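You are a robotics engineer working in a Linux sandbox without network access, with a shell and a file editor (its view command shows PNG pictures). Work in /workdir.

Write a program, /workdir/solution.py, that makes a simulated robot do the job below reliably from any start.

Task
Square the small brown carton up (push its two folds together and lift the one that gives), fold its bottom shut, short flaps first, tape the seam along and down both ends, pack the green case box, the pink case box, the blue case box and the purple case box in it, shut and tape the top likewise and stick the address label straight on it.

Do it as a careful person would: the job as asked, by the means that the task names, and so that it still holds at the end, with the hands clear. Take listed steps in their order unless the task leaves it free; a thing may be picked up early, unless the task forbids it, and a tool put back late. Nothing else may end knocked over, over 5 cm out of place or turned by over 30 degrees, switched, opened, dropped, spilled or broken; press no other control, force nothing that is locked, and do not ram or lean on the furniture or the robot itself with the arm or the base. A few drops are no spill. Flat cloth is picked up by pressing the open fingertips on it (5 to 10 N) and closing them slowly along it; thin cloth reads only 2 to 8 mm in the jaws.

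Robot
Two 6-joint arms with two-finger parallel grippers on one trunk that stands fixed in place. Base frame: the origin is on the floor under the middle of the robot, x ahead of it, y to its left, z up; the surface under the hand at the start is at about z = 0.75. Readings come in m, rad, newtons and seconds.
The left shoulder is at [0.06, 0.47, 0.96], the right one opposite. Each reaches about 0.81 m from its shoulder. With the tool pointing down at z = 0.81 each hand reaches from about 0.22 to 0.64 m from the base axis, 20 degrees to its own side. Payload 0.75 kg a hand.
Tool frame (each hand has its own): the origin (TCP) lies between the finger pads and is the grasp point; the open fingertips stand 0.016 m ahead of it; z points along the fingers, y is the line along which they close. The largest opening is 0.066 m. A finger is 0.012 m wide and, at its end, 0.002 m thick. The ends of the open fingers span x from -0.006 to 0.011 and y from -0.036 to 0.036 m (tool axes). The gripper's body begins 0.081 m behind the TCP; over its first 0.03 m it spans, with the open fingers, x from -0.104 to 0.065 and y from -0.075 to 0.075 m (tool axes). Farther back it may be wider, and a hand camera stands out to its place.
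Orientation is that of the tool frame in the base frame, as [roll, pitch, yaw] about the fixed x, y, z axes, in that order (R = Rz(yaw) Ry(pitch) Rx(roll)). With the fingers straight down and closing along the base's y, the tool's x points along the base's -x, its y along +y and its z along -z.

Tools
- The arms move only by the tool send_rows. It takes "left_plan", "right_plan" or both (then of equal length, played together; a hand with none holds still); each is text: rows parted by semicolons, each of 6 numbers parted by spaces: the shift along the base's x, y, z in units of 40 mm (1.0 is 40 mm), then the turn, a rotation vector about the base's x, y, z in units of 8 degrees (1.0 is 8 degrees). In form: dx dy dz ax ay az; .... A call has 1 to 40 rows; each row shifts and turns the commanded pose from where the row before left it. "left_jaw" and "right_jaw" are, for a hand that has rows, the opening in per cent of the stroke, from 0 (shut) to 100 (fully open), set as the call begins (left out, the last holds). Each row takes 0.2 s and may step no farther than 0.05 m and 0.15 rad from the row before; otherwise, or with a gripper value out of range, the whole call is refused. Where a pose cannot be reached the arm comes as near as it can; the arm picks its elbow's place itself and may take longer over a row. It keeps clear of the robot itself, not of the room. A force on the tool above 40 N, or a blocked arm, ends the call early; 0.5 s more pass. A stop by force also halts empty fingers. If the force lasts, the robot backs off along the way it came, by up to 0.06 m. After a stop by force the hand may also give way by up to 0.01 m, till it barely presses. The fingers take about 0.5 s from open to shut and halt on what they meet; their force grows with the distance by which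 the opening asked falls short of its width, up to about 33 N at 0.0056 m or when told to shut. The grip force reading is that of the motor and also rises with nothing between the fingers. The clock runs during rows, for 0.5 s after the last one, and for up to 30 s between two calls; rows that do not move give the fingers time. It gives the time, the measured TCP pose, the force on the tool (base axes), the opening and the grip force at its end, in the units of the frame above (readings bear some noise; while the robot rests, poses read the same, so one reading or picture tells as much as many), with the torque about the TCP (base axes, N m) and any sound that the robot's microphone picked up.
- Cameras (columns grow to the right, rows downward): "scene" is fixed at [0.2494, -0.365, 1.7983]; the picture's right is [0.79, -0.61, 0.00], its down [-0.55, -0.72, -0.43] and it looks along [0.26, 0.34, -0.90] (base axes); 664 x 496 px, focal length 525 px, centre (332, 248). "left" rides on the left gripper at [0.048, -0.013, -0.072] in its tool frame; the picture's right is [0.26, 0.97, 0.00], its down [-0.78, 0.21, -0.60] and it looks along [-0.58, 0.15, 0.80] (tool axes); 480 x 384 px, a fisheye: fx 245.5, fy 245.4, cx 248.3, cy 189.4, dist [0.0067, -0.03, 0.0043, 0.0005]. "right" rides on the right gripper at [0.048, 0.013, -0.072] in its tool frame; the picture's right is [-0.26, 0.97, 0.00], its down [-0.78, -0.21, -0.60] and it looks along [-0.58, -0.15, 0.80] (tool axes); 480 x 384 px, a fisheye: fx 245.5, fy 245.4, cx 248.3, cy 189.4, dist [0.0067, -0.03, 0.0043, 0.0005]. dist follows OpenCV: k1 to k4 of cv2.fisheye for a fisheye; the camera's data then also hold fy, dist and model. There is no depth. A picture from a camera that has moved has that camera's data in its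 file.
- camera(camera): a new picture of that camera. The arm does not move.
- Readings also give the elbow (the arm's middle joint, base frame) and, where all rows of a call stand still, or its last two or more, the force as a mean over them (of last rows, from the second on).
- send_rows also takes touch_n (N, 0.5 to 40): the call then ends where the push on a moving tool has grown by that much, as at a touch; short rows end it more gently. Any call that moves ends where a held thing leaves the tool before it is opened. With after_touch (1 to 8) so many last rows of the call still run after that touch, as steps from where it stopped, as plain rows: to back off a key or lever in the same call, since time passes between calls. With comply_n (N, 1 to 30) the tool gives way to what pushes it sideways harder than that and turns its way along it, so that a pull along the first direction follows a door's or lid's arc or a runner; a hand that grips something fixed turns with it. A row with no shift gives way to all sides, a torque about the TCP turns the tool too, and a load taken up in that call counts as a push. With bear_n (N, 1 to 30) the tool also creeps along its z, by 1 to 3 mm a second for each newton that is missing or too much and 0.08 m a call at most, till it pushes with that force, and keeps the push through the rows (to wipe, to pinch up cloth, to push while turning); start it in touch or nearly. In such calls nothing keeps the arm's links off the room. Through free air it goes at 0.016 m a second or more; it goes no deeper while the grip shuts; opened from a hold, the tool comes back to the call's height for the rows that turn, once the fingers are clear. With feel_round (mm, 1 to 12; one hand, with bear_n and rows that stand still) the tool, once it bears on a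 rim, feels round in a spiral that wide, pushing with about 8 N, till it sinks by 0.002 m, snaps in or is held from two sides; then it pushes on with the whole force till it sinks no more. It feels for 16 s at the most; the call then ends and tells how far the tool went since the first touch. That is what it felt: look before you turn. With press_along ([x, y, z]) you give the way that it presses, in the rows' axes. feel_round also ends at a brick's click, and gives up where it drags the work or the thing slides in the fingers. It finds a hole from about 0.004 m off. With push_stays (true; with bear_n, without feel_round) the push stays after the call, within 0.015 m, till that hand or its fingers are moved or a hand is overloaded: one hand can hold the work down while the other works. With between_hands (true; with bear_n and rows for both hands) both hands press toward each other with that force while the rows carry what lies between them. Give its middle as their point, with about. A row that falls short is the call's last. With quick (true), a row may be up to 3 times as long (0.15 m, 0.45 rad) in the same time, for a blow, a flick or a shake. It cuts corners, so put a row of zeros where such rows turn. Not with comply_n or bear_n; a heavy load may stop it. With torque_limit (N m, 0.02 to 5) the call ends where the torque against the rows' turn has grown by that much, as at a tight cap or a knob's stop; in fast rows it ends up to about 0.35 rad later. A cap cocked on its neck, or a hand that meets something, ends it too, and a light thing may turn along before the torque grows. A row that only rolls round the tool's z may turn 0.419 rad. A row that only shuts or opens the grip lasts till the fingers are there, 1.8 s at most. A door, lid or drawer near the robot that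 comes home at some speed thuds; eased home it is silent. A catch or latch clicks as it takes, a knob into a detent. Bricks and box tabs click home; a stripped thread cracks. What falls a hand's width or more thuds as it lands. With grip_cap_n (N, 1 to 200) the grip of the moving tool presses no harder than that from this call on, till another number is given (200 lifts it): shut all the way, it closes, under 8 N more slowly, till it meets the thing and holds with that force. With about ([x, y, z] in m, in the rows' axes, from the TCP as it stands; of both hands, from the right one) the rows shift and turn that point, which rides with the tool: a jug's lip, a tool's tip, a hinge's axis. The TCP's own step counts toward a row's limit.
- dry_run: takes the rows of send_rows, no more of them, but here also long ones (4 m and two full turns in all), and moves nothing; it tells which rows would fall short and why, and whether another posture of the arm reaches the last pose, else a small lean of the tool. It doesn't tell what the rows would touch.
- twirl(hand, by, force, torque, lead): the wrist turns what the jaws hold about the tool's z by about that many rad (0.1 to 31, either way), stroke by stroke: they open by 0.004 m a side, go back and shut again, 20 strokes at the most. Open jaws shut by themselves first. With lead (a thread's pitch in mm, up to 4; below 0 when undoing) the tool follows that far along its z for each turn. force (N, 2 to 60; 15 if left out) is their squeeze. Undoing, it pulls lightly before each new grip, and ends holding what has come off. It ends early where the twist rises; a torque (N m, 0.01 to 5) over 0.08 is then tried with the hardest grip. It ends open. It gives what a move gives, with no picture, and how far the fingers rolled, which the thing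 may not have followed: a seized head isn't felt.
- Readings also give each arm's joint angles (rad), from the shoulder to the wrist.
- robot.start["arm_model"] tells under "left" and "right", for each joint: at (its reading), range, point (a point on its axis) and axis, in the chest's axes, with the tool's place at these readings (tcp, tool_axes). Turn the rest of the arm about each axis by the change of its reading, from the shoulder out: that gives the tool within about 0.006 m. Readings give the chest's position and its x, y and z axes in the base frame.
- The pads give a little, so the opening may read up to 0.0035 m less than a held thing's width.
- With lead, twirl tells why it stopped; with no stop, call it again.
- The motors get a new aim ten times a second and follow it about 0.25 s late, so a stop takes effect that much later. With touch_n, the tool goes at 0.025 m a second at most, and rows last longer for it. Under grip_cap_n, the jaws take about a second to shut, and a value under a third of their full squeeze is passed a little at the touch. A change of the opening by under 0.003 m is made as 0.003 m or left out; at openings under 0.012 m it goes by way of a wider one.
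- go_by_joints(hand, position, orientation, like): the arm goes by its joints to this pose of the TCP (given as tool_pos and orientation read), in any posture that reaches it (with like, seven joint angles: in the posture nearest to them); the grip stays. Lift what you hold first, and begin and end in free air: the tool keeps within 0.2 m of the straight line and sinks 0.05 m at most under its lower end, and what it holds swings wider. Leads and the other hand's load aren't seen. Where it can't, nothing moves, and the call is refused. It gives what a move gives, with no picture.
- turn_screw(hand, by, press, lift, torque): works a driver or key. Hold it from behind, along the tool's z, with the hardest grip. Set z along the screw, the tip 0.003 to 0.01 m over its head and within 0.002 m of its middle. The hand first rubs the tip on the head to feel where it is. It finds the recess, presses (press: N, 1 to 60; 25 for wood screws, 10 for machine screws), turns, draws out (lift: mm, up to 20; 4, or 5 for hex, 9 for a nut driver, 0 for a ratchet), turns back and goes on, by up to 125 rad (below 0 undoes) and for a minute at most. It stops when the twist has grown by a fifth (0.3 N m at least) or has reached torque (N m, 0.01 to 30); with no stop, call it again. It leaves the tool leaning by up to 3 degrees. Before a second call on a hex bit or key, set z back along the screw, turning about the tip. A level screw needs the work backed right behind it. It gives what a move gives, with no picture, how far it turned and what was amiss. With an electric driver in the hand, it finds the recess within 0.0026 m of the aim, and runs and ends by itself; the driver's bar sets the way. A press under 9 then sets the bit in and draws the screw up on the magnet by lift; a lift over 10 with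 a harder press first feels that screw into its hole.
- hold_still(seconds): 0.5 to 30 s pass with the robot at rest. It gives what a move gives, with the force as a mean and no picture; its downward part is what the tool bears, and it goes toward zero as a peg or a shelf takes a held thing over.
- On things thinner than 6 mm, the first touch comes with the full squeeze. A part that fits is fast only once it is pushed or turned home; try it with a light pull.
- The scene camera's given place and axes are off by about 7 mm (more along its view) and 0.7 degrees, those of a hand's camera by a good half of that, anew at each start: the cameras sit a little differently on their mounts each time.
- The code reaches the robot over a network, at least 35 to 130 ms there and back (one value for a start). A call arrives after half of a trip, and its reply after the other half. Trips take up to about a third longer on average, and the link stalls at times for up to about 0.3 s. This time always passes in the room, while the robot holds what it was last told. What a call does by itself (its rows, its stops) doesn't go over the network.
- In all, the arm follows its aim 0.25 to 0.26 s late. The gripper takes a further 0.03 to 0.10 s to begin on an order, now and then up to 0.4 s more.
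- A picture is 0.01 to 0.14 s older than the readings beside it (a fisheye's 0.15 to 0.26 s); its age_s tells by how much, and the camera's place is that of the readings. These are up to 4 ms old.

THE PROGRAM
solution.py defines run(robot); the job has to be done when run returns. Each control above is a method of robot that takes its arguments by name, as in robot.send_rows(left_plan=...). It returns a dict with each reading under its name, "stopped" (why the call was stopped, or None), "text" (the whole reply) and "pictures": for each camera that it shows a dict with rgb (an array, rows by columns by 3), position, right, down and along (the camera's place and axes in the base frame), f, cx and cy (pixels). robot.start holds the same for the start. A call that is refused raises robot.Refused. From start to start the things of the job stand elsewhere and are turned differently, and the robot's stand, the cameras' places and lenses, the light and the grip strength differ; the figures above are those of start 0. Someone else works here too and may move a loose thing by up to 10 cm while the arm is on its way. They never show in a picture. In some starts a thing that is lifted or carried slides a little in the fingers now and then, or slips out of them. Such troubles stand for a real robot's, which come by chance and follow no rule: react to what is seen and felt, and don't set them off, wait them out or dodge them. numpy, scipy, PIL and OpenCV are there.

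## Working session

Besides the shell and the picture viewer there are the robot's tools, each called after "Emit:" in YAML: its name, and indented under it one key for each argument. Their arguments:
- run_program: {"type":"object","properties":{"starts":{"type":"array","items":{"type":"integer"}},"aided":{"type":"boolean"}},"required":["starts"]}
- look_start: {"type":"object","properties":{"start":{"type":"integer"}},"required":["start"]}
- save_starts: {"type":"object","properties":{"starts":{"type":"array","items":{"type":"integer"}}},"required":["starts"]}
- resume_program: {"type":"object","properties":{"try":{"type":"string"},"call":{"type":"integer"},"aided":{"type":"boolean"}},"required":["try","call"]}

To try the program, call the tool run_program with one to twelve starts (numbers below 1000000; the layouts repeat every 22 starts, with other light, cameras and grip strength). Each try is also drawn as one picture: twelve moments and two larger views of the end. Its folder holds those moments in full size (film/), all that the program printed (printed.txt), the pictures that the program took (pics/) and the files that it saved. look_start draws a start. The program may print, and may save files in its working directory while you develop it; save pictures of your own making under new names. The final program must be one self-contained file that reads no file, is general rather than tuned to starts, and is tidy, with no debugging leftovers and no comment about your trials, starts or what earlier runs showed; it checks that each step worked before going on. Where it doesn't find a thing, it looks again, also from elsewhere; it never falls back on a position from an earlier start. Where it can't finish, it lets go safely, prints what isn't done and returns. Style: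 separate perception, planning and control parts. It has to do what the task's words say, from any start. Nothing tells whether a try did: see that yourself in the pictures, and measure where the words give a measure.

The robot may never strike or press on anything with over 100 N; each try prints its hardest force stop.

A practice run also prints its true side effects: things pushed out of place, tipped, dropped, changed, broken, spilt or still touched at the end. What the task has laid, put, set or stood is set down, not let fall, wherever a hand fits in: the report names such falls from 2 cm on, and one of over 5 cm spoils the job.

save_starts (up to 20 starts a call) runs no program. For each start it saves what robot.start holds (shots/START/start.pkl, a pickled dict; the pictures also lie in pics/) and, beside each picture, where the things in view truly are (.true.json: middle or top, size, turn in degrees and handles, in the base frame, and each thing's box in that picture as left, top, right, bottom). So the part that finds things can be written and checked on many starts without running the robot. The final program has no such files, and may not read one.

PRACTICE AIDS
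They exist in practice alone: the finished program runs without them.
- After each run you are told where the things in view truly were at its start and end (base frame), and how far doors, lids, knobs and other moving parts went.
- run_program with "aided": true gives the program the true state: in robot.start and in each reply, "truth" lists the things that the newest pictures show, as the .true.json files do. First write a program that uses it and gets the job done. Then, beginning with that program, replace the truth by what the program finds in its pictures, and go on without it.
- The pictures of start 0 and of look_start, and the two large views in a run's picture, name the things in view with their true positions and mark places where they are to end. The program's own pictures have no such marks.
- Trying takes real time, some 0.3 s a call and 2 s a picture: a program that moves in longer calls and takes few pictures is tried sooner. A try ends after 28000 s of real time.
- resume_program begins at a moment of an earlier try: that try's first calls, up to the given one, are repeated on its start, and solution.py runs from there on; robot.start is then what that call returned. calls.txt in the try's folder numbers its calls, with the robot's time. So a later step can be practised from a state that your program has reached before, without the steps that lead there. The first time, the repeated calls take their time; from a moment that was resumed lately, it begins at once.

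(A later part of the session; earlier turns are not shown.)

View /workdir/view/a.png

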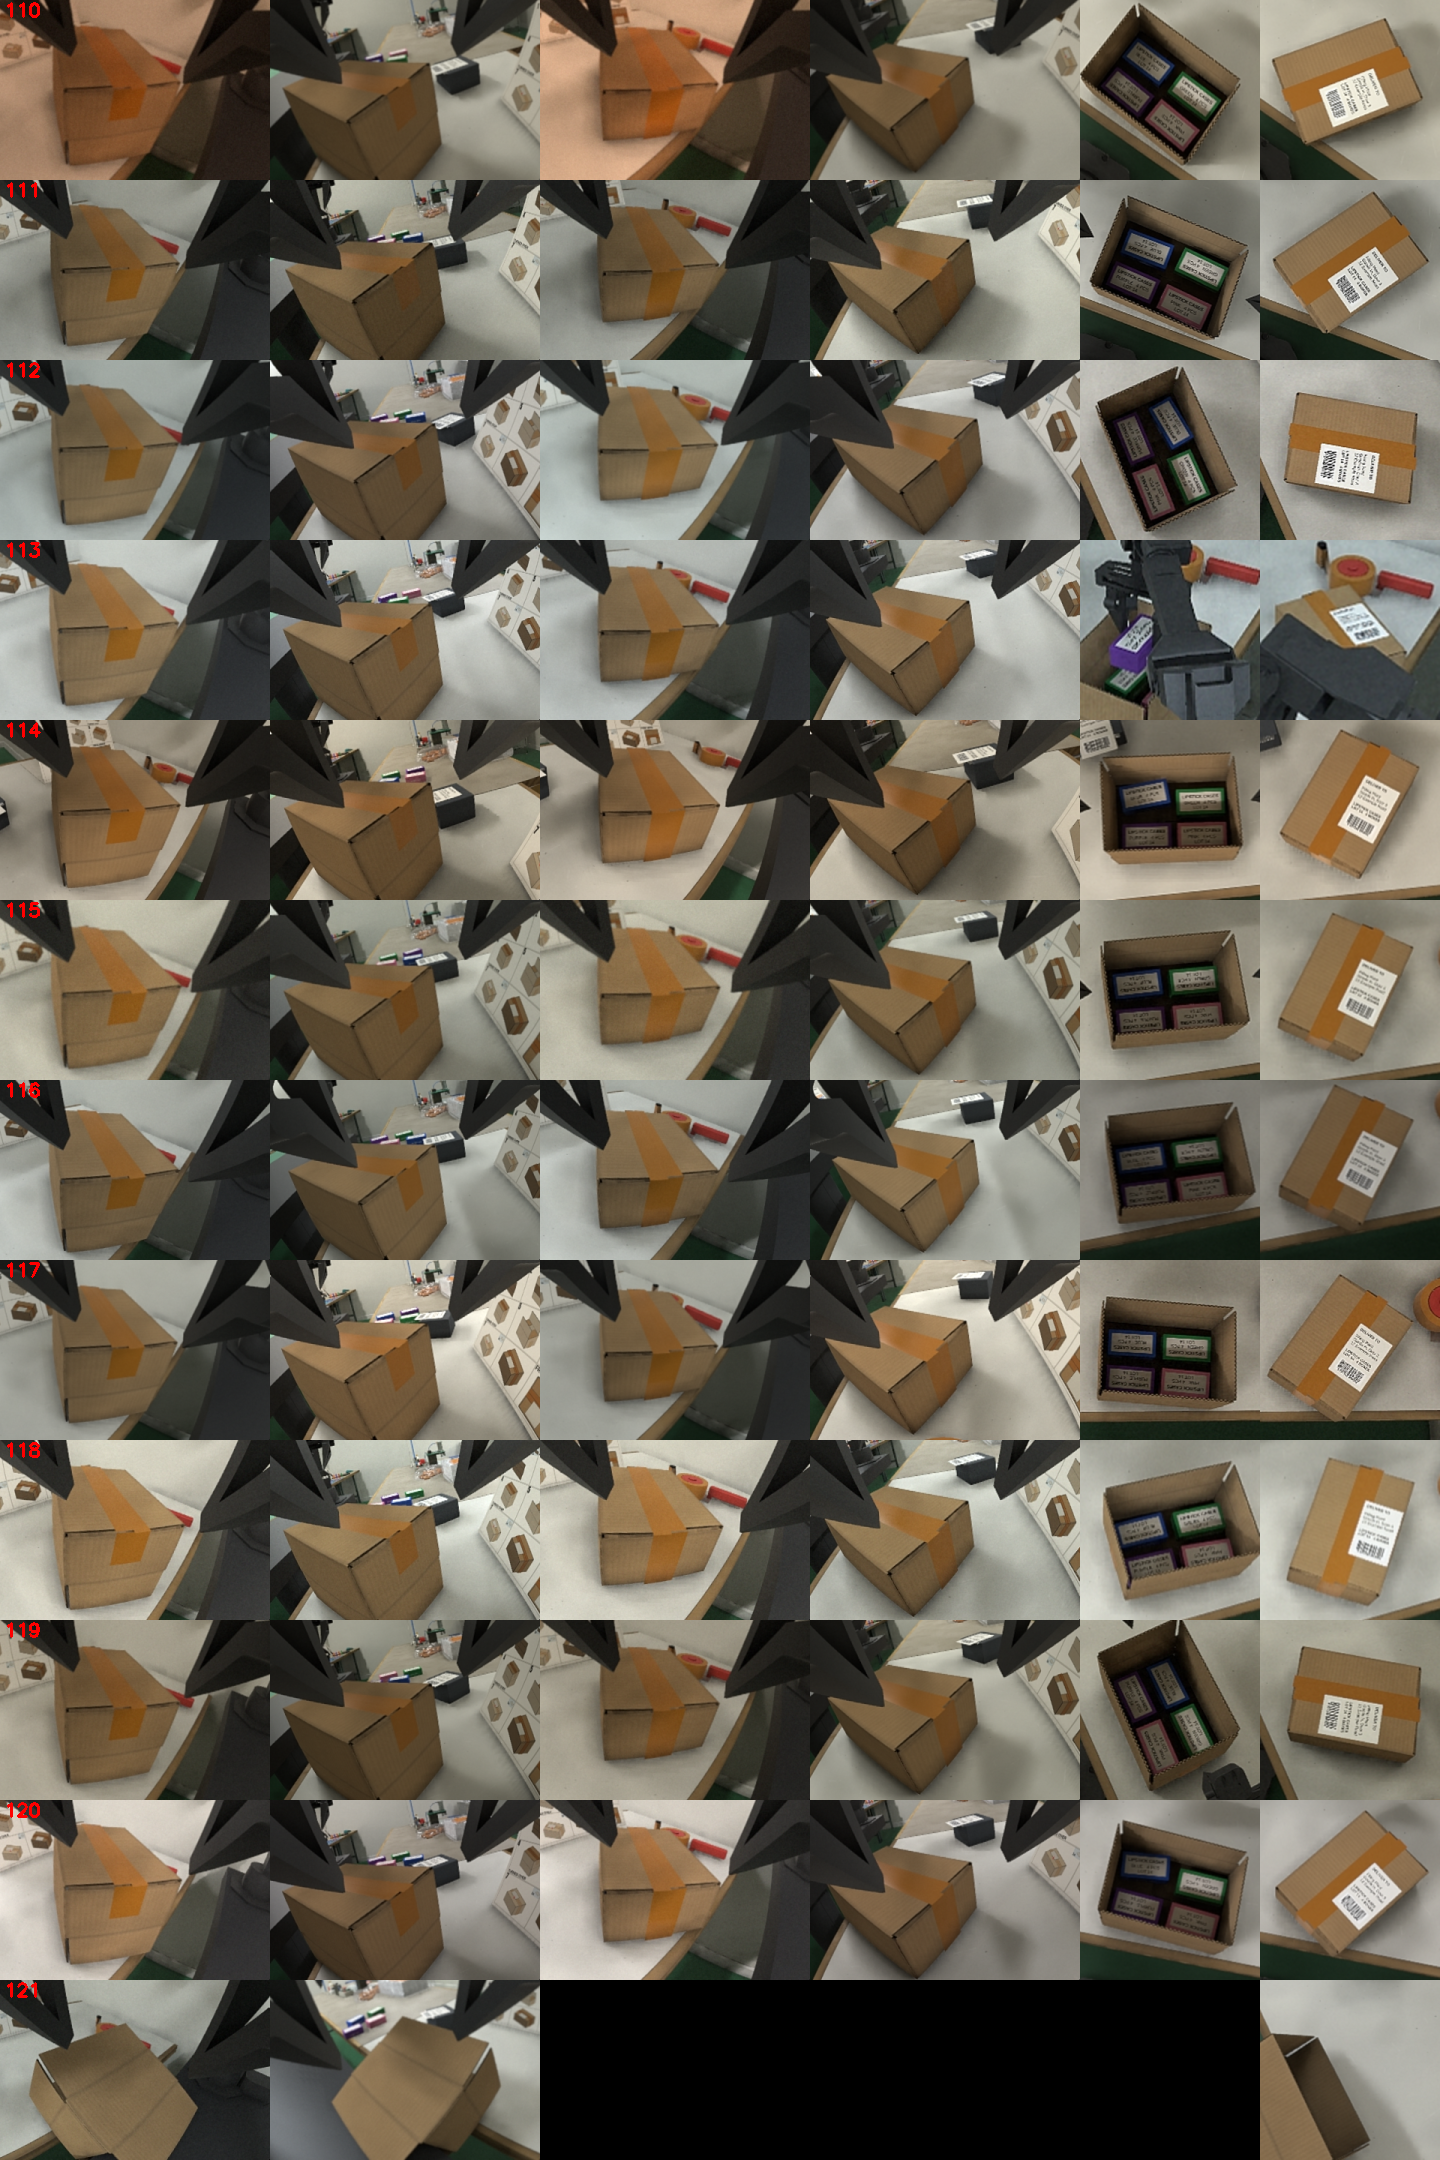

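View /workdir/runs/141_start121/film.png

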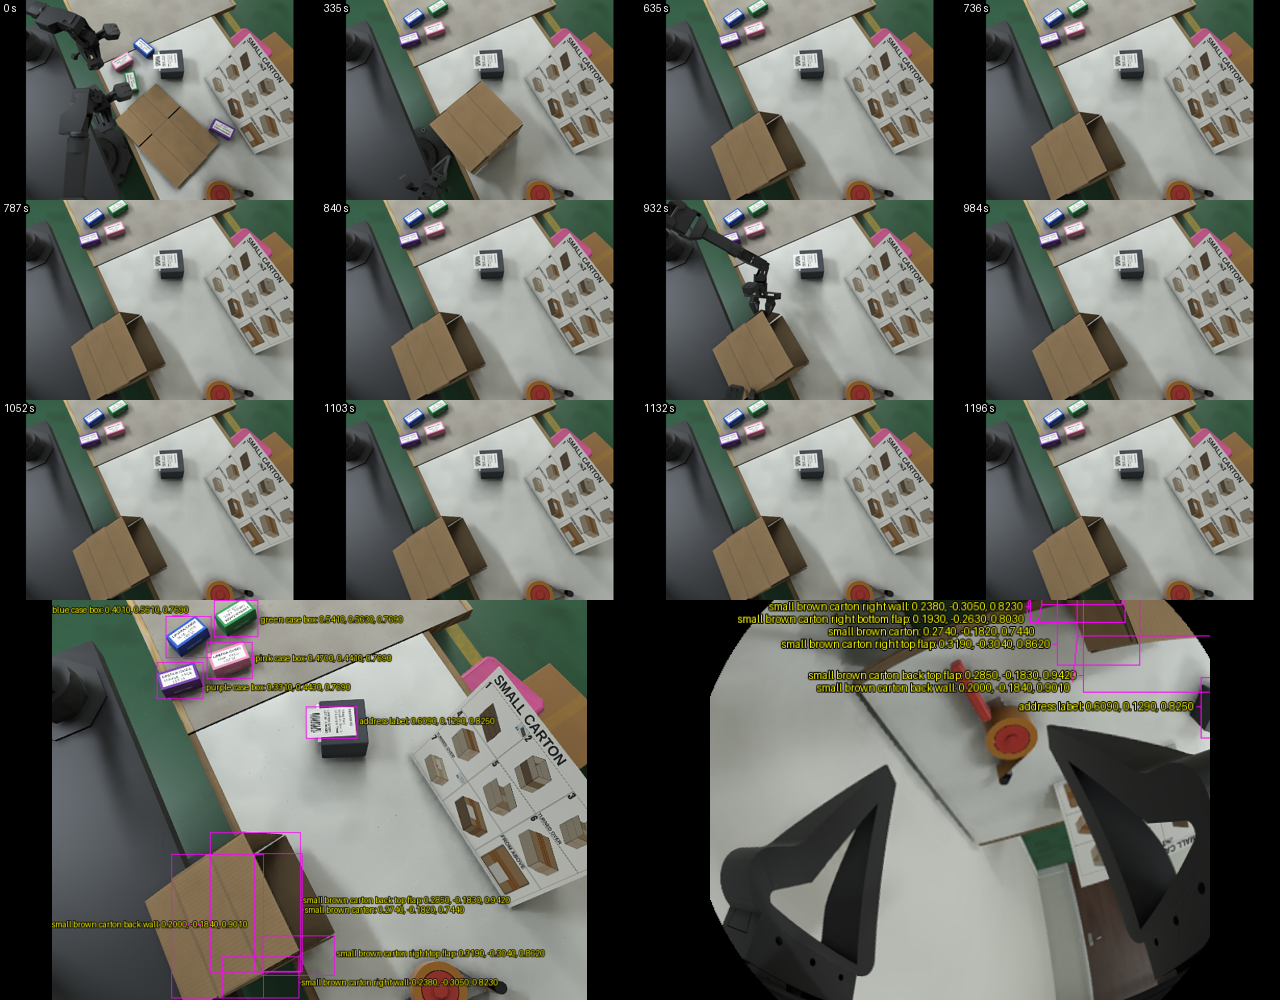

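```bash
cd /workdir && grep -n "Trouble at" runs/141_start121/log.txt | head -3; awk '/== stand /,/== stand2/' runs/141_start121/log.txt | cut -c1-230 | head -120
```

```text
30:Trouble at "bottom long": stopped in row 19 (right hand): the force on the tool passed its limit at 41 N (the readings are from after the stop); the commanded pose is now the measured one
44:Trouble at "slide to bottom tape": stopped in row 11 (right hand): the force on the tool passed its limit at 55 N (the readings are from after the stop); the commanded pose is now the measured one
55:Trouble at "stand": the right hand has no room for the next move
== stand #198 t358
    est [ 409 -110  886] yaw -3.6 roll 0 sh -1.1 up [83  1 83  0]
== bottom_short #226 t421
    est [ 409 -110  886] yaw -4.4 roll 0 sh -0.4 up [87 35 86  0]
== bottom_fork #251 t477
  #258 STOP stopped in row 19 (right hand): the force on the tool passed its limit at 41 N (the readin
   at #258 _send:1319 < move:1347 < both:2345 < long_flaps:2361
   #258  |L tip 381 -101 934 e(0 0 0) F(1 -2 1) g0.0 |R tip 450 -121 973 e(0 0 0) F(-2 -2 0) g0.0
    est [ 409 -110  886] yaw -4.4 roll 0 sh -0.4 up [87 35 86  0]
Trouble at "bottom long": stopped in row 19 (right hand): the force on the tool passed its limit at 41 N (the readings are from after the stop); the commanded pose is now the measured one
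== bottom_long #259 t497
   recognised 8 1 [ 0.3  -0.17  0.    1.65  0.    1.45 90.   90.   90.03 90.  ]
   #273 look left gun! car!
   #276 look right gre! blu! car! pin! pur!
   recognised 8 3 [ 0.3  -0.17  0.    1.67  0.    1.51 90.04 88.47 90.17 86.11]
    est [ 301 -173  886] yaw 1.6 roll 0 sh 1.5 up [90 88 90 86]
== recover #280 t541
   #284 look left car! gun!
   #287 look right gun! gre! blu! car! pin! pur!
  #289 STOP stopped in row 11 (right hand): the force on the tool passed its limit at 55 N (the readin
   at #289 _send:1319 < move:1347 < travel:1410 < approach:1422
   #289  |L tip 395 -41 891 e(2 -1 5) F(2 -2 1) g40.0 |R tip 210 -299 900 e(0 0 0) F(-4 -2 4) g40.3
    est [ 301 -173  886] yaw 1.6 roll 0 sh 1.5 up [90 88 90 86]
Trouble at "slide to bottom tape": stopped in row 11 (right hand): the force on the tool passed its limit at 55 N (the readings are from after the stop); the commanded pose is now the measured one
== slide_to_bottom_tape #290 t562
   #303 look left gun! car!
   #306 look right gun! gre! blu! car! pur!
   recognised 3 3 [ 0.27 -0.17  0.    0.8  90.   -1.73 90.04 88.47 90.17 86.11]
   #309 look scene car!
    est [ 270 -170  839] yaw 0.8 roll 90 sh -1.7 up [90 88 90 86]
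== recover2 #310 t608
   at #310 choose:1115 < approach:1421 < stand_up:2130
   #310 
    est [ 270 -170  839] yaw 0.8 roll 90 sh -1.7 up [90 88 90 86]
Trouble at "stand": the right hand has no room for the next move
== stand2 #311 t608
```

```bash
cd /workdir && cat final/i_folding.py && cat final/y_job.py
```

```text
# ======================================================================================
# The steps: folding the flaps
# ======================================================================================

END_FLAP = {'left': LEFT, 'right': RIGHT}
FOLDED_DOUBT = carton_doubt(place=0.008, yaw=3, shear=2, upper=2)
SET_SHARE = 0.6
SETTING_TIME = 12


class Folding(Skill):
    """Creased card springs back, and the light carton slides from any push that nothing balances. So the flaps
    are bent in pairs or with the carton pressed down, and held until the creases have set."""

    def _inspect(self, expected, **more):
        """Takes the hands off and measures how the carton has come out."""
        self.world.expect('carton', expected.numbers, FOLDED_DOUBT)
        self.scout.park(*HANDS)
        views = self.scout.examine(FOLDED_DOUBT + carton_doubt(**more))
        self.scout.rule_out_mishap(self.carton, views)

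    def short_flaps(self, deepest):
        """Bends both short flaps far in at once, so that they come to rest nearly level."""
        body = self.body
        self.scout.examine(STANDING_DOUBT / 2)

        def push(hand, angle, gap=0.0, force=3.5):
            tip, normal = self.carton.on_flap(END_FLAP[hand], angle, 0.062, 0.0035 + gap)
            way = -level(self.carton.out[END_FLAP[hand]])
            axes = pointing(way, np.interp(angle, (0, 90, 140), (40, 48, 61)))
            return (*with_tip(tip, axes), -normal * force * (gap == 0))

        def both(*steps, speed=0.05, rest=0.0):
            body.move(speed, rest=rest, **{hand: [push(hand, *step) for step in steps] for hand in HANDS})

        first = self.carton.upper[[LEFT, RIGHT]].min()
        for hand in HANDS:
            body.approach(hand, lambda: [push(hand, first, 0.022), push(hand, deepest)], [(0,)], 0, without=['carton'])
        self.confirm()
        both((first, 0.012))
        body.settle(*HANDS)
        if first < 30:
            both((first, 0, 0), (15,), (30,), (45,), (60,), (45, 0, 1), (28, 0, 0), (45,))
        both(*[(angle,) for angle in np.linspace(max(first, 60), deepest, 6)], rest=0.4)
        body.wait(SETTING_TIME)
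        both((deepest - 15, 0, 2), (100, 0, 1), (80, 0, 0), (60, 0.02), (40, 0.04))
        self._inspect(self.carton.but(short=SET_SHARE * deepest, shear=0), short=6)
        if self.carton.upper[[LEFT, RIGHT]].min() < SET_SHARE * deepest - 14:
            raise Trouble('the short flaps did not stay down')

    def _fork(self, inset, height, roll, opening=WIDE, force=0.0):
        """The left hand astride the near flap's end: one fingertip is over the short flap, the other outside."""
        carton = self.carton
        tip = carton.at(HALF_LENGTH - inset, HALF_WIDTH - 0.042 - roll * 4e-5, LONG_RIM + height)
        return (*with_tip(tip, pointing(-carton.along, 30, -roll), opening / 2 + 0.001), -Z * force)

    def _thumb(self, height, force=0.0, inset=0.028):
        """The right fingertips over the short flap at their end."""
        carton = self.carton
        tip = carton.at(inset - HALF_LENGTH, -0.025, LONG_RIM + height)
        return (*with_tip(tip, pointing(carton.along, 34)), -Z * force)

    def bend_near_flap(self):
        """Both hands press the short flaps down while the left one rolls the near flap in over them."""
        body, fork, thumb = self.body, self._fork, self._thumb
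        rolls = (35, 48, 60, 75, 90, 102)
        body.approach('right', lambda: [thumb(0.05), thumb(-0.008)], [(0,)], 0, without=['carton'])
        passed = [fork(-0.02, 0.06, 15), *[fork(0.028, 0, roll) for roll in (25, *rolls)], fork(-0.045, 0.02, 75)]
        body.approach('left', lambda: passed, [(0,)], WIDE, without=['carton'])
        self.confirm()
        body.move(left=[fork(-0.01, 0.05, 15), fork(0.022, 0.035, 15)], right=[thumb(0.04), thumb(0.035)])
        body.settle(*HANDS)
        body.move(0.04, left=[fork(0.028, 0.006, 20), fork(0.028, -0.004, 25, force=15)],
                  right=[thumb(0.006), thumb(-0.007, 12)])
        body.move(0.05, 20, left=[fork(0.028, -0.004, roll, force=15) for roll in rolls])
        for opening in (0.057, 0.048, 0.040):
            body.move(jaws={'left': opening}, left=fork(0.028, -0.004, rolls[-1], opening, 15), grip=200, rest=0.4)
        body.wait(8)
        body.move(right=thumb(-0.007, 16), left=fork(0.028, -0.002, 98, 0.040, 2))
        body.move(jaws={'left': WIDE}, left=fork(0.028, 0.005, 90), rest=0.4)
        body.move(left=[fork(0, 0.008, 82), fork(-0.045, 0.02, 75)])
        body.move(0.04, right=[thumb(-0.002), thumb(0.03, 0, 0.01), thumb(0.05, 0, -0.03)])
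        self._inspect(self.carton.but(upper=[87, 39, 87, self.carton.upper[FAR]]), upper=[0, 6, 0, 0])
        if self.carton.upper[NEAR] < 26:
            raise Trouble('the near flap did not bend')

    def long_flaps(self):
        """The left hand shuts the near flap while the right one stops the carton by the far flap. Then the left
        hand presses the carton down while the right one shuts the far flap."""
        body, before, flaps = self.body, self.carton, {'left': NEAR, 'right': FAR}

        def way(hand, steps, yaw, pitch, roll):
            """Each step: the angles of the near and the far flap, the gap to them, and the pushes on them."""
            poses, carton = [], self.carton
            for near, far, gap, *forces in steps:
                angle, force = (near, forces[0]) if hand == 'left' else (far, forces[1])
                tip, normal = carton.on_flap(flaps[hand], max(angle, carton.upper[flaps[hand]]), 0.055, 0.002 + gap)
                axes = pointing(rz(yaw) @ carton.along * -SIDE[hand], pitch, roll)
                balance = carton.near * forces[1] * cos(far) * (hand == 'left' and near == 90)
                poses.append((*with_tip(tip + carton.along * 0.006 * SIDE[hand], axes), -normal * force - balance))
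            return poses

        def both(*steps):
            body.move(0.04, **{hand: way(hand, steps, *chosen[hand]) for hand in HANDS})

        options = {'left': [(0, yaw, pitch, roll) for yaw in (30, 45) for pitch in (42, 50) for roll in (70, -70)],
                   'right': [(0, 20, 42, 0), (0.3, 20, 46, 0), (1.5, 10, 50, 50), (2.5, 0, 50, 50)]}
        stages = ((0, 0, 0.03), (0, 0, 0), (90, 0, 0), (90, 25, 0), (90, 50, 0), (90, 90, 0), (50, 50, 0.02))
        passed = [(*stage, 0, 0) for stage in stages]
        shapes = [before.but(long=np.maximum(step[:2], before.upper[[NEAR, FAR]])).shape for step in passed]
        chosen = {}
        for hand in HANDS:
            make = functools.partial(way, hand, passed)
            fit = clear_options(hand, make, options[hand], shapes, 0, 0.006, 0.06)
            chosen[hand] = body.approach(hand, make, fit, 0, without=['carton'])
        self.confirm()
        both((0, 0, 0.018, 0, 0))
        body.settle(*HANDS)
        both((0, 0, 0, 0, 0), *[(angle, 2, 0, angle / 20, 1.5) for angle in range(50, 91, 10)], (90, 2, 0, 14, 1.5))
        both(*[(90, angle, 0, 14, 5.5) for angle in range(10, 91, 10)], (90, 90, 0, 8, 8))
        body.wait(SETTING_TIME)
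        both(*[(angle, angle, gap, force, force)
               for angle, gap, force in ((90, 0, 5), (78, 0, 3), (66, 0, 1.5), (54, 0.002, 0), (48, 0.025, 0))])
        self._inspect(self.carton.but(short=88, long=SET_SHARE * 90), long=3)
        if self.carton.upper[[NEAR, FAR]].min() < 44:
            raise Trouble('the long flaps did not stay down')


# ======================================================================================
# The job
# ======================================================================================

MOST_TRIES = 10
# How far the short flaps are bent in; at the top the boxes are under them.
SHORT_BEND = {'bottom': 137, 'top': 124}


class Job:
    """Chooses each step from how things stand, so that a step that went wrong is simply chosen again."""

    def __init__(self, robot):
        self.world = World()
        self.body = Body(robot, self.world)
        self.scout = Scout(self.body)
        self.boxes, self.erecting, self.folding, self.taping, self.labelling = [
            kind(self.body, self.scout) for kind in (Boxes, Erecting, Folding, Taping, Labelling)]
        self.tries, self.upset = collections.Counter(), False

    def _opening(self, carton):
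        if carton.shear > -9:
            return 'stand', self.erecting.stand_up
        if near := self.boxes.in_way(0.56):
            return 'clear ' + near[0], lambda: self.boxes.clear_away(near)
        if carton.is_flat and self.tries['flat'] < 4 and self.erecting.better_place():
            return 'flat', self.erecting.place_flat
        if far := self.boxes.in_way():
            return 'clear ' + far[0], lambda: self.boxes.clear_away(far)
        return 'square', self.erecting.square

    def _at(self, station, name, step):
        """The step, unless the carton has first to be brought to the station."""
        if self.erecting.stands_at(station):
            return name, step
        return 'slide to ' + name, lambda: self.erecting.slide(station)

    def _closing(self, carton, end):
        if carton.upper[[LEFT, RIGHT]].min() < 60:
            return self._at(FOLDING_STATION, end + ' short', lambda: self.folding.short_flaps(SHORT_BEND[end]))
        if carton.upper[NEAR] < 26:
            return self._at(FOLDING_STATION, end + ' fork', self.folding.bend_near_flap)
        if carton.upper[[NEAR, FAR]].min() < 44:
            return self._at(FOLDING_STATION, end + ' long', self.folding.long_flaps)
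        return self._at(TAPING_STATION, end + ' tape', lambda: self.taping.tape(end))

    def _on_carton(self):
        """The next step for the carton, or None."""
        carton, sealed = Carton(self.world['carton']), self.taping.sealed
        if carton.roll:
            return ('flip', self.erecting.turn_over) if sealed else self._opening(carton)
        end = 'top' if carton.lower.min() > 45 else 'bottom'
        if astray := self.boxes.in_way():
            return 'clear ' + astray[0], lambda: self.boxes.clear_away(astray)
        for colour in COLOURS:
            if end == 'top' and colour not in self.boxes.packed:
                return self._at(PACKING_STATION, colour, lambda: self.boxes.pack(colour))
        if end not in self.taping.taped:
            return self._closing(carton, end)
        if end not in sealed:
            return end + ' inspect', lambda: self.taping.inspect(end)
        if end == 'bottom':
            return self._at(PACKING_STATION, 'flip', self.erecting.turn_over)
        if self.body.arms['left'].load is not None:
            return 'label', self.labelling.stick
        if not self.labelling.laid:
            return self._at(TAPING_STATION, 'peel', self.labelling.take)
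        return ('label inspect', self.labelling.inspect) if self.labelling.skew is None else None

    def next_step(self):
        """The name and the action of what is to be done now, or None when nothing is left."""
        if self.upset:
            return 'recover', self.recover
        if not self.scout.surveyed:
            return 'survey', self.scout.survey
        step = self._on_carton()
        needs_gun = step is not None and step[0] in ('bottom tape', 'top tape')
        if self.body.arms['right'].load is not None:
            return step if needs_gun and not self.taping.loose else ('gun back', self.taping.put_gun)
        return ('gun', self.taping.take_gun) if needs_gun or 'gun' in self.world.fallen else step

    def _hands_off(self):
        for hand in HANDS:
            self.boxes.back_off(hand)

    def recover(self):
        """Takes the hands off what they touch, and finds out how things stand."""
        self._hands_off()
        self.boxes.set_down_held()
        if self.scout.surveyed:
            self.scout.take_stock()
            self.boxes.look_inside()
            for name in sorted(self.scout.lying - set(self.world.things)):
                self.scout.search(name)
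        self.upset, self.tries['recover'] = False, 0

    def attempt(self, name, step):
        self.tries[name] += 1
        try:
            step()
        except (Trouble, self.body.robot.Refused, ArithmeticError, LookupError, ValueError) as trouble:
            print(f'Trouble at "{name}": {trouble}')
            self.upset = True

    def undone(self):
        skew = self.labelling.skew
        done = {'squaring the carton': 'carton' in self.world and Carton(self.world['carton']).shear > -9,
                **{f'shutting and taping the {end}': end in self.taping.sealed for end in ('bottom', 'top')},
                **{f'packing the {colour} box': colour in self.boxes.packed for colour in COLOURS},
                'putting the tape gun back': 'gun' in self.scout.lying - self.world.fallen,
                'sticking the label on straight': skew is not None and abs(skew) < MOST_SKEW}
        return [what for what, is_done in done.items() if not is_done]

    def leave(self):
        """Puts down whatever is still held, and takes the hands out of the way."""
        if self.upset:
            self.attempt('hands off', self._hands_off)
        self.attempt('box down', self.boxes.set_down_held)
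        for arm in self.body.arms.values():
            if arm.load is not None and arm.load.name not in COLOURS:
                self.attempt('put back', self.taping.put_gun if arm.load.name == 'gun' else self.labelling.put_back)
            self.attempt('park', functools.partial(self.scout.park, arm.hand))

    def work(self):
        while (step := self.next_step()) and self.tries[step[0]] < MOST_TRIES:
            self.attempt(*step)
        self.leave()
        print('Not done: ' + ', '.join(self.undone()) if self.undone() else 'The job is done.')


def run(robot):
    Job(robot).work()
```

```bash
cd /workdir && sed -n 245,292p runs/141_start121/calls.txt | cut -c1-260; ls runs/141_start121/pics | awk -F_ '$1>=240 && $1<=292' | tr '\n' ' '
```

```text
245 471.5 s send_rows
246 472.5 s send_rows
247 472.6 s camera
248 475.7 s send_rows
249 476.7 s send_rows
250 476.8 s camera
251 480.0 s camera
252 482.5 s send_rows
253 486.9 s send_rows
254 486.9 s camera
255 488.5 s send_rows
256 489.3 s send_rows
257 492.9 s send_rows
258 497.3 s send_rows
259 497.4 s camera
260 499.1 s send_rows
261 500.3 s send_rows
262 503.1 s send_rows
263 504.7 s send_rows
264 505.9 s send_rows
265 508.5 s send_rows
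266 514.0 s send_rows
267 514.8 s go_by_joints
268 519.1 s send_rows
269 519.2 s camera
270 523.0 s go_by_joints
271 527.0 s send_rows
272 528.0 s send_rows
273 528.1 s camera
274 531.2 s send_rows
275 532.2 s send_rows
276 532.3 s camera
277 538.6 s send_rows
278 541.4 s send_rows
279 541.5 s camera
280 542.1 s camera
281 542.3 s camera
282 546.7 s send_rows
283 547.7 s send_rows
284 547.8 s camera
285 551.0 s send_rows
286 552.0 s send_rows
287 552.1 s camera
288 557.9 s send_rows
289 561.9 s send_rows
290 562.0 s camera
291 563.6 s send_rows
292 564.8 s send_rows
248_scene.json 248_scene.png 251_left.json 251_left.png 254_right.json 254_right.png 255_scene.json 255_scene.png 258_scene.json 258_scene.png 274_scene.json 274_scene.png 277_left.json 277_left.png 280_right.json 280_right.png 281_scene.json 281_scene.png 284_scene.json 284_scene.png 289_scene.json 289_scene.png 
```

```bash
cd /workdir && cat final/e_control.py
```

```text
# ======================================================================================
# Control: soft joints with sag and friction, and the cameras
# ======================================================================================

ROW_TIME = 0.2
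STIFFNESS = np.array([170, 200, 350, 70, 300, 20.0])
SAG = np.array([0, 3.9, 1.5, 15, 7, 0]) * 1e-3
PLAY = np.array([2.2, 10, 6.8, 2.2, 4, 2.2]) * 1e-3
PLAY_UNDER_LOAD = np.array([0, 1.25, 0, 0, 0, 0]) * 1e-3
MOST_TRIM = np.array([0.01] * 3 + [0.07] * 3)


class Halt(Trouble):
    """The robot ended a move early."""


class Arm:
    """One arm: its true joint angles as wanted and as read, and the pose that the robot aims at."""

    def __init__(self, hand, world):
        self.hand, self.world = hand, world
        self.reading = self.goal = self.aim = self.anchor = None
        self.push, self.side, self.trim = np.zeros(3), np.ones(6), np.zeros(6)
        self.opening = self.gap = WIDE
        self.load = None

    @property
    def joints(self):
        return self.reading + self.world.offsets(self.hand)

    @property
    def pose(self):
        return fk(self.hand, self.joints)

    @property
    def wanted(self):
        return fk(self.hand, self.goal)

    @property
    def lag(self):
        """How far the hand is off its wanted place."""
        return self.pose[0] - self.wanted[0]

    def balls(self, opening=None):
        balls = hand_balls(self.hand, self.gap if opening is None else opening)
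        return balls if self.load is None else np.vstack([balls, placed_balls(self.load.balls, self.load.pose)])

    def rest_here(self):
        """After a stop the robot aims at the pose that it reads."""
        self.goal = self.anchor = self.joints
        self.aim, self.push, self.trim = fk(self.hand, self.reading), np.zeros(3), np.zeros(6)

    def aim_for(self, q, push):
        """The pose to command so that the arm gets to q and pushes with that force there."""
        (at, axes), points, joint_axes = chain(self.hand, q)

        def torque(place, force):
            return (np.cross(joint_axes, place - points) * force).sum(1)

        elbow, wrist = points[2:4]
        weight = (torque(0.3 * points[1] + 0.7 * elbow, -7.8 * Z) * (np.arange(6) < 2)
                  + torque((elbow + wrist) / 2, -7.4 * Z) * (np.arange(6) < 3)
                  + torque(wrist + axes @ [-0.008, 0, 0.085], -7.4 * Z))
        if self.load is None:
            target = q + torque(at + axes[:, 2] * TIP, push) / STIFFNESS
        else:
            target = q + (torque(at + axes @ self.load.pose[0], push)
                          + torque(at + axes @ self.load.middle, self.load.weight * Z)) / STIFFNESS
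        moved = (target - self.anchor) * self.side
        self.side = np.where(moved < -0.0015, -self.side, self.side)
        self.anchor = np.where((moved > 0) | (moved < -0.0015), target, self.anchor)
        lead = self.side * (PLAY + PLAY_UNDER_LOAD * np.abs(weight)) - SAG * weight
        at, axes = fk(self.hand, target + lead - self.world.offsets(self.hand))
        return at + self.trim[:3], turn(self.trim[3:]) @ axes

    def leg(self, step, speed, spin):
        """For a step, given as joint angles or as (place, axes[, push]): its count of rows, and its points."""
        start, pose, pushed = self.goal, self.wanted, self.push
        straight = isinstance(step, tuple)
        end = step[:2] if straight else fk(self.hand, step)
        push = np.array(step[2], float) if straight and len(step) > 2 else np.zeros(3)
        far, angle = norm(end[0] - pose[0]), norm(rotvec(end[1] @ pose[1].T))
        if not straight:
            change = np.abs(step - start)
            far, angle = max(far, change[:3].max() * 0.4), max(angle, change.max())

        def point(share):
            q = nearest(self.hand, between(pose, end, share), self.goal) if straight else start + (step - start) * share
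            if q is None or np.abs(q - self.goal).max() > 1.0:
                raise Trouble(f'the {self.hand} arm cannot follow its way')
            self.goal, self.push = q, pushed + (push - pushed) * share
            return self.aim_for(q, self.push)

        time = max(far / speed, math.degrees(angle) / spin, norm(push - pushed) / 25)
        return max(1, math.ceil(time / ROW_TIME - 1e-6)), point


class Load:
    """A held thing: its pose in the tool's frame, its shape, the balls that wrap it, and its weight.
    `rest` are joint angles at which it can be held out of the way."""

    def __init__(self, name, pose, shape, balls, weight, rest=None):
        self.name, self.pose, self.shape, self.balls, self.weight, self.rest = name, pose, shape, balls, weight, rest

    @property
    def middle(self):
        return self.pose[0] + self.pose[1] @ self.balls[:, :3].mean(0)


class Body:
    """Both arms and the cameras."""

    def __init__(self, robot, world):
        self.robot, self.world = robot, world
        self.arms = {hand: Arm(hand, world) for hand in HANDS}
        self.heard, self.adrift = '', set(HANDS)
        self._read(robot.start)
        for arm in self.arms.values():
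            arm.rest_here()

    def _read(self, reply):
        for hand, arm in self.arms.items():
            arm.reading = np.delete(np.array(reply[f'{hand}_joint angles'], float), 2)
            arm.gap = reply[f'{hand}_finger_gap']
        self.heard += str(reply.get('heard') or '')

    def _send(self, aims, openings, options):
        """Sends each hand through its list of commanded poses. Card that merely brushes past both fingers
        makes the robot stop as for a lost load; the move then goes on from there."""
        arms, last = [self.arms[hand] for hand in aims], [self.arms[hand].aim for hand in aims]
        rows, short = [], set()
        for k, poses in enumerate(zip(*aims.values())):
            steps = np.array([np.r_[(p - q) / 0.04, rotvec(R @ S.T) / math.radians(8)]
                              for (p, R), (q, S) in zip(poses, last)])
            parts = math.ceil(max(np.linalg.norm(steps.reshape(-1, 3), axis=1).max() / 1.04, 1e-3))
            rows, last = rows + [(k, steps / parts)] * parts, poses
        for hand, opening in openings.items():
            self.arms[hand].opening = opening
            options = {**options, f'{hand}_jaw': min(100.0, 100 * opening / WIDE)}
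        for first in range(0, len(rows), 40):
            plans = {f'{hand}_plan': '; '.join(' '.join(f'{v:.5f}' for v in steps[i])
                                               for _, steps in rows[first:first + 40])
                     for i, hand in enumerate(aims)}
            reply = self.robot.send_rows(**plans, **options)
            self._read(reply)
            short.update(hand for hand in aims if f'{hand} hand out of reach' in reply['text'])
            if not reply['stopped']:
                continue
            self.adrift.update(aims)
            brushed = re.search(r'row (\d+) \((left|right) hand\): the held thing left', reply['stopped'])
            if not brushed or self.arms[brushed[2]].load is not None:
                for arm in arms:
                    arm.rest_here()
                raise Halt(reply['stopped'])
            for arm in arms:
                arm.aim = fk(arm.hand, arm.reading)
            k = rows[min(first + int(brushed[1]), len(rows)) - 1][0]
            return self._send({hand: poses[k:] for hand, poses in aims.items()}, openings, options)
        for arm, pose in zip(arms, last):
            arm.aim = arm.aim_for(arm.joints, arm.push) if arm.hand in short else pose
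        self.adrift |= short

    def move(self, speed=0.06, spin=30, jaws=None, rest=0, grip=None, **ways):
        """Takes the hands through their steps together. `jaws` are openings; `rest` is a time at the end."""
        ways = {hand: way if isinstance(way, list) else [way] for hand, way in ways.items()}
        arms = [self.arms[hand] for hand in HANDS if hand in ways or hand in (jaws or {})]
        before = [(arm.goal, arm.push, arm.side, arm.anchor) for arm in arms]
        aims = {arm.hand: [] for arm in arms}
        try:
            for k in range(max(map(len, ways.values()), default=0)):
                legs = {hand: self.arms[hand].leg(way[k], speed, spin) for hand, way in ways.items() if k < len(way)}
                count = max(rows for rows, _ in legs.values())
                for arm, share in itertools.product(arms, np.arange(1, count + 1) / count):
                    so_far = aims[arm.hand]
                    so_far.append(legs[arm.hand][1](share) if arm.hand in legs else (so_far or [arm.aim])[-1])
        except Trouble:
            for arm, state in zip(arms, before):
                arm.goal, arm.push, arm.side, arm.anchor = state
            raise
        for arm in arms:
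            aims[arm.hand] += (aims[arm.hand] or [arm.aim])[-1:] * max(round(rest / ROW_TIME), not ways)
        self._send(aims, jaws or {}, {} if grip is None else {'grip_cap_n': grip})

    def settle(self, *hands, within=0.0015, tries=3):
        """In free air: takes out what the hands are still off their wanted poses."""
        for _ in range(tries):
            aims = {}
            for arm in (self.arms[hand] for hand in hands):
                (at, axes), (want_at, want_axes) = arm.pose, arm.wanted
                if norm(tip_of(arm.pose) - tip_of(arm.wanted)) > within or norm(rotvec(axes @ want_axes.T)) > 0.015:
                    short = arm.goal - arm.joints
                    arm.side = np.where(np.abs(short) > 0.003, np.sign(short), arm.side)
                    missing = np.r_[want_at - at, rotvec(want_axes @ axes.T)]
                    arm.trim = np.clip(arm.trim + 0.8 * missing, -MOST_TRIM, MOST_TRIM)
                    aims[arm.hand] = [arm.aim_for(arm.goal, arm.push)]
            if not aims:
                return
            self._send(aims, {}, {})

    def room(self, hand, without=(), opening=None, bare=False):
        """The room as the hand finds it now, but for the named things or the other arm; `bare` leaves its load out."""
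        arm, other = self.arms[hand], self.arms[OTHER[hand]]
        shapes = [self.world.shape(name) for name in self.world.things if name not in without]
        other_arm = None if other.hand in without else arm_balls(other.hand, other.joints, other.balls())
        top = None if arm.load is None else arm.load.pose[1][:, 2]
        balls = hand_balls(hand, opening) if bare else arm.balls(opening)
        return Room(hand, balls, shapes, self.world.wall, other_arm, top)

    def _by_joints(self, hand, q):
        """Has the robot itself take the arm to q by its joints, after which its aim is known. Tells whether it did."""
        arm = self.arms[hand]
        place, axes = arm.aim_for(q, np.zeros(3))
        try:
            reply = self.robot.go_by_joints(hand=hand, position=place.tolist(), like=np.insert(q, 2, 0).tolist(),
                                            orientation=Rotation.from_matrix(axes).as_euler('xyz').tolist())
        except self.robot.Refused:
            return False
        self._read(reply)
        if reply['stopped']:
            arm.rest_here()
            raise Halt(reply['stopped'])
        arm.goal, arm.aim, arm.push = q, (place, axes), np.zeros(3)
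        self.adrift.discard(hand)
        return True

    def travel(self, hand, goal, opening=None):
        """Takes a hand through free air to those joint angles. Rows cannot lead the wrist through its straight
        position, so that part of the way is gone by the joints."""
        arm, jaws = self.arms[hand], None if opening is None else {hand: opening}
        speed, spin = (0.16, 36) if arm.load is None else (0.1, 25)
        for _ in range(3):
            room = self.room(hand, opening=max(arm.gap, opening or 0))
            way, arm.trim = [arm.goal, *free_way(room, arm.goal, goal)], np.zeros(6)
            if hand in self.adrift and room.clearance(arm.joints) > 0.03:
                self._by_joints(hand, arm.goal)
            steps = []
            for a, b in zip(way, way[1:]):
                if a[4] * b[4] < 0:
                    before, after = (a + (b - a) * np.clip((a[4] - side * np.sign(a[4])) / (a[4] - b[4]), 0, 1)
                                     for side in (0.3, -0.3))
                    self.move(speed, spin, jaws, **{hand: steps + [before]})
                    self._by_joints(hand, after)
                    steps = []
                steps.append(b)
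            self.move(speed, spin, jaws, **{hand: steps})
            off = arm.joints - goal
            if abs(goal[4]) < 0.3:
                off[[3, 5]] = off[3] + off[5]
            if np.abs(off).max() < 0.25:
                return
            arm.goal = arm.anchor = arm.joints
        raise Trouble(f'the {hand} arm did not get where it was sent')

    def approach(self, hand, make, options, opening=None, least=0.004, **room):
        """Chooses among the options and goes to the first pose of the best. Gives that option's arguments."""
        arguments, q, _ = choose(self.room(hand, opening=opening, **room), make, options, self.arms[hand].goal, least)
        self.travel(hand, q, opening)
        return arguments

    def listen(self):
        """The sounds since this was last asked."""
        heard, self.heard = self.heard, ''
        return heard

    def wait(self, seconds):
        self._read(self.robot.hold_still(seconds=seconds))

    def view(self, camera):
        picture = self.robot.camera(camera=camera)['pictures'][camera]
        return self.world.view(camera, picture, self.arms[camera].reading if camera in HANDS else None)
```

```bash
cd /workdir && cat final/f_looking.py; cat tools/pc.py
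```

```text
# ======================================================================================
# Looking about
# ======================================================================================

PARKED = {'left': np.array([-0.05, -0.6, 1.8, 0, 1.7, 0]), 'right': np.array([-0.15, -0.6, 1.8, 0, 1.7, 0])}
# Views over the table: x and y of the spot looked at, then the camera's distance, bearing, elevation and roll.
ROUND = {'left': [(0.46, 0.22, 0.40, 150, 70, 0), (0.60, 0.10, 0.42, 160, 48, 25), (0.42, -0.04, 0.40, 95, 48, -30),
                  (0.42, 0.14, 0.36, 70, 66, -35), (0.46, 0.06, 0.38, 175, 58, 45)],
         'right': [(0.50, -0.48, 0.42, 180, 68, 0), (0.60, -0.16, 0.42, 200, 48, -25), (0.42, -0.04, 0.40, 265, 48, 30),
                   (0.44, -0.24, 0.36, 290, 66, 35), (0.48, -0.40, 0.38, 160, 58, -45)]}
OVER_THE_SIDE = (0.44, 0.52, 0.36, 180, 72, 0)
LYING_DOUBT = np.array([0.004, 0.004, 0, 3, 0, 0])


class Scout:
    """Takes the pictures that keep the estimate up to date. `lying` names the things that lie on the table."""

    def __init__(self, body):
        self.body, self.world, self.lying, self.view = body, body.world, set(BUILD), None
        self.surveyed = False

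    def look(self, camera, sought=None):
        """Takes in a picture, looks in it for things that aren't where they were, and gives the verdicts."""
        self.view = self.body.view(camera)
        verdict = self.world.learn(self.view)
        lost = [name for name in sorted(self.lying)
                if name not in self.world or (verdict[name] is False and (camera == 'scene' or name == sought))]
        trusted = camera == 'scene' or self.surveyed or any(verdict.values())
        if trusted and sum(self.world.find(self.view, name) for name in lost):
            verdict = self.world.learn(self.view)
        if verdict.get('gun') and not self.surveyed:
            self.world.wall = self.world['gun'][1] - WALL_BEYOND_GUN
        return verdict

    def park(self, *hands):
        for arm in (self.body.arms[hand] for hand in hands):
            rest = PARKED[arm.hand] if arm.load is None else arm.load.rest
            if rest is not None and np.abs(arm.goal - rest).max() > 0.01:
                self.body.travel(arm.hand, rest)

    def look_from(self, hand, x, y, distance, bearing, elevation, roll, height=TABLE, sought=None):
        def make(more, steeper):
            return [looking(hand, np.array([x, y, height]), distance + more, bearing, elevation + steeper, roll)]

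        options = [(10 * more + 0.02 * abs(steeper), more, steeper)
                   for more in (0, 0.04, 0.09) for steeper in (0, -10, 10)]
        try:
            self.body.approach(hand, make, options, WIDE, least=0.03)
        except NoRoom:
            return {}
        self.body.move(rest=0.4, jaws={hand: WIDE})
        return self.look(hand, sought)

    def survey(self):
        """Finds all things, and learns from them how the cameras and the joints are off."""
        self.park(*HANDS)
        self.look('scene')
        for _ in range(2):
            for hand in HANDS:
                for spot in ROUND[hand]:
                    self.look_from(hand, *spot)
                self.park(hand)
            self.look('scene')
            missing = [name for name in BUILD if name not in self.world]
            if not missing and max(self.world.unsure(hand) for hand in HANDS) < 1.0:
                break
        if missing:
            raise Trouble('not found: ' + ', '.join(missing))
        self.surveyed = True

    def sees(self, name, doubt, *cameras):
        """Doubts a thing's numbers anew and tells whether any of the cameras finds it there."""
        self.world.expect(name, self.world[name], doubt)
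        return any([self.look(camera, name).get(name) for camera in cameras])

    def locate(self, name, doubt=LYING_DOUBT):
        """Makes sure where a thing is: from above, then with free hands out of the way, then with their cameras."""
        if self.sees(name, doubt, 'scene'):
            return
        self.park(*HANDS)
        if self.sees(name, 2.5 * np.array(doubt), 'scene'):
            return
        self.search(name)

    def search(self, name):
        """Looks all over the table for a thing: from above, and then with the free hands' cameras."""
        if name != 'carton':
            self.world.forget(name)
            if self.look('scene').get(name):
                return
        for hand in [hand for hand in HANDS if self.body.arms[hand].load is None]:
            spots = [OVER_THE_SIDE] * (hand == 'left' and name in COLOURS) + ROUND[hand]
            seen = any(self.look_from(hand, *spot, sought=name).get(name) for spot in spots)
            self.park(hand)
            if seen and self.look('scene').get(name) is not False:
                return
        raise Trouble(f'not found: {name}')

    def _from_sides(self):
        """Has each free hand look at the carton from its own side. Gives the views."""
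        views = []
        for hand in [hand for hand in HANDS if self.body.arms[hand].load is None]:
            x, y, height = Carton(self.world['carton']).middle
            if self.look_from(hand, x, y, 0.34, 118 * SIDE[hand], 38, 0, height + 0.03):
                views.append(self.view)
        return views

    def examine(self, doubt):
        """Finds the carton from above, and then looks at it from the sides. Gives the views."""
        self.locate('carton', np.maximum(doubt, carton_doubt(place=0.025, yaw=6)))
        return [self.view] + self._from_sides()

    def rule_out_mishap(self, expected, views=None):
        """Makes sure that those views, or else one from above, show the carton in about the expected state."""
        views, spread = (views, 0.01) if views else ([self.body.view('scene')], 0.015)
        best, fitted = self.world.recognise(views, expected.after_mishap(), spread)
        if np.abs(fitted[best].numbers - expected.numbers).max() > (14 if best else 25):
            raise Trouble('the carton has not come out as it should')

    def verify(self, expected, doubt):
        """Takes the hands off the carton and makes sure from above that it is in the expected state, and where."""
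        self.world.expect('carton', expected.numbers, doubt)
        self.park(*HANDS)
        self.rule_out_mishap(expected)
        self.locate('carton', doubt)

    def take_stock(self):
        """After trouble: finds out where the carton is and in what state."""
        self.park(*HANDS)
        world, doubt = self.world, carton_doubt(place=0.008, yaw=3)
        states = Carton(world['carton']).after_mishap()
        views = [self.body.view('scene')]
        best, fitted = world.recognise(views, states, 0.04)
        world.expect('carton', fitted[best].numbers, doubt)
        states = [state.but(place=found.middle[:2], yaw=found.yaw) for state, found in zip(states, fitted)]
        best, fitted = world.recognise(views + self._from_sides(), states, 0.01)
        world.expect('carton', fitted[best].numbers, doubt)
        self.park(*HANDS)
        self.look('scene')

"""pc.py RUN cols scale call... : pictures nearest to those call numbers -> view/a.png"""
import sys,glob,os,cv2,numpy as np
d=glob.glob('/workdir/runs/%s*'%sys.argv[1])[0]; cols=int(sys.argv[2]); sc=float(sys.argv[3])
cam=[int(l.split()[0]) for l in open(d+'/calls.txt') if l.split()[0].isdigit() and 'camera' in l]
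pics=sorted([f for f in glob.glob(d+'/pics/*.png') if not os.path.basename(f).startswith('000')],key=lambda f:int(os.path.basename(f).split('_')[0]))
cam=cam[-len(pics):]; ims=[]
for n in sys.argv[4:]:
    k=int(np.argmin(np.abs(np.array(cam)-int(n)))); im=cv2.resize(cv2.imread(pics[k]),None,fx=sc,fy=sc,interpolation=cv2.INTER_AREA if sc<1 else cv2.INTER_CUBIC); cv2.putText(im,str(cam[k]),(4,14),0,.5,(0,0,255),1); ims.append(im)
h=max(i.shape[0] for i in ims); w=max(i.shape[1] for i in ims); ims=[np.pad(i,((0,h-i.shape[0]),(0,w-i.shape[1]),(0,0))) for i in ims]
ims+=[ims[0]*0]*(-len(ims)%cols); cv2.imwrite('/workdir/view/a.png',np.vstack([np.hstack(ims[i:i+cols]) for i in range(0,len(ims),cols)]))
```

```bash
cd /workdir && python3 tools/pc.py 141_start121 3 0.9 247 250 251 254 259 269 273 276 279
```

```text
(no output)
```

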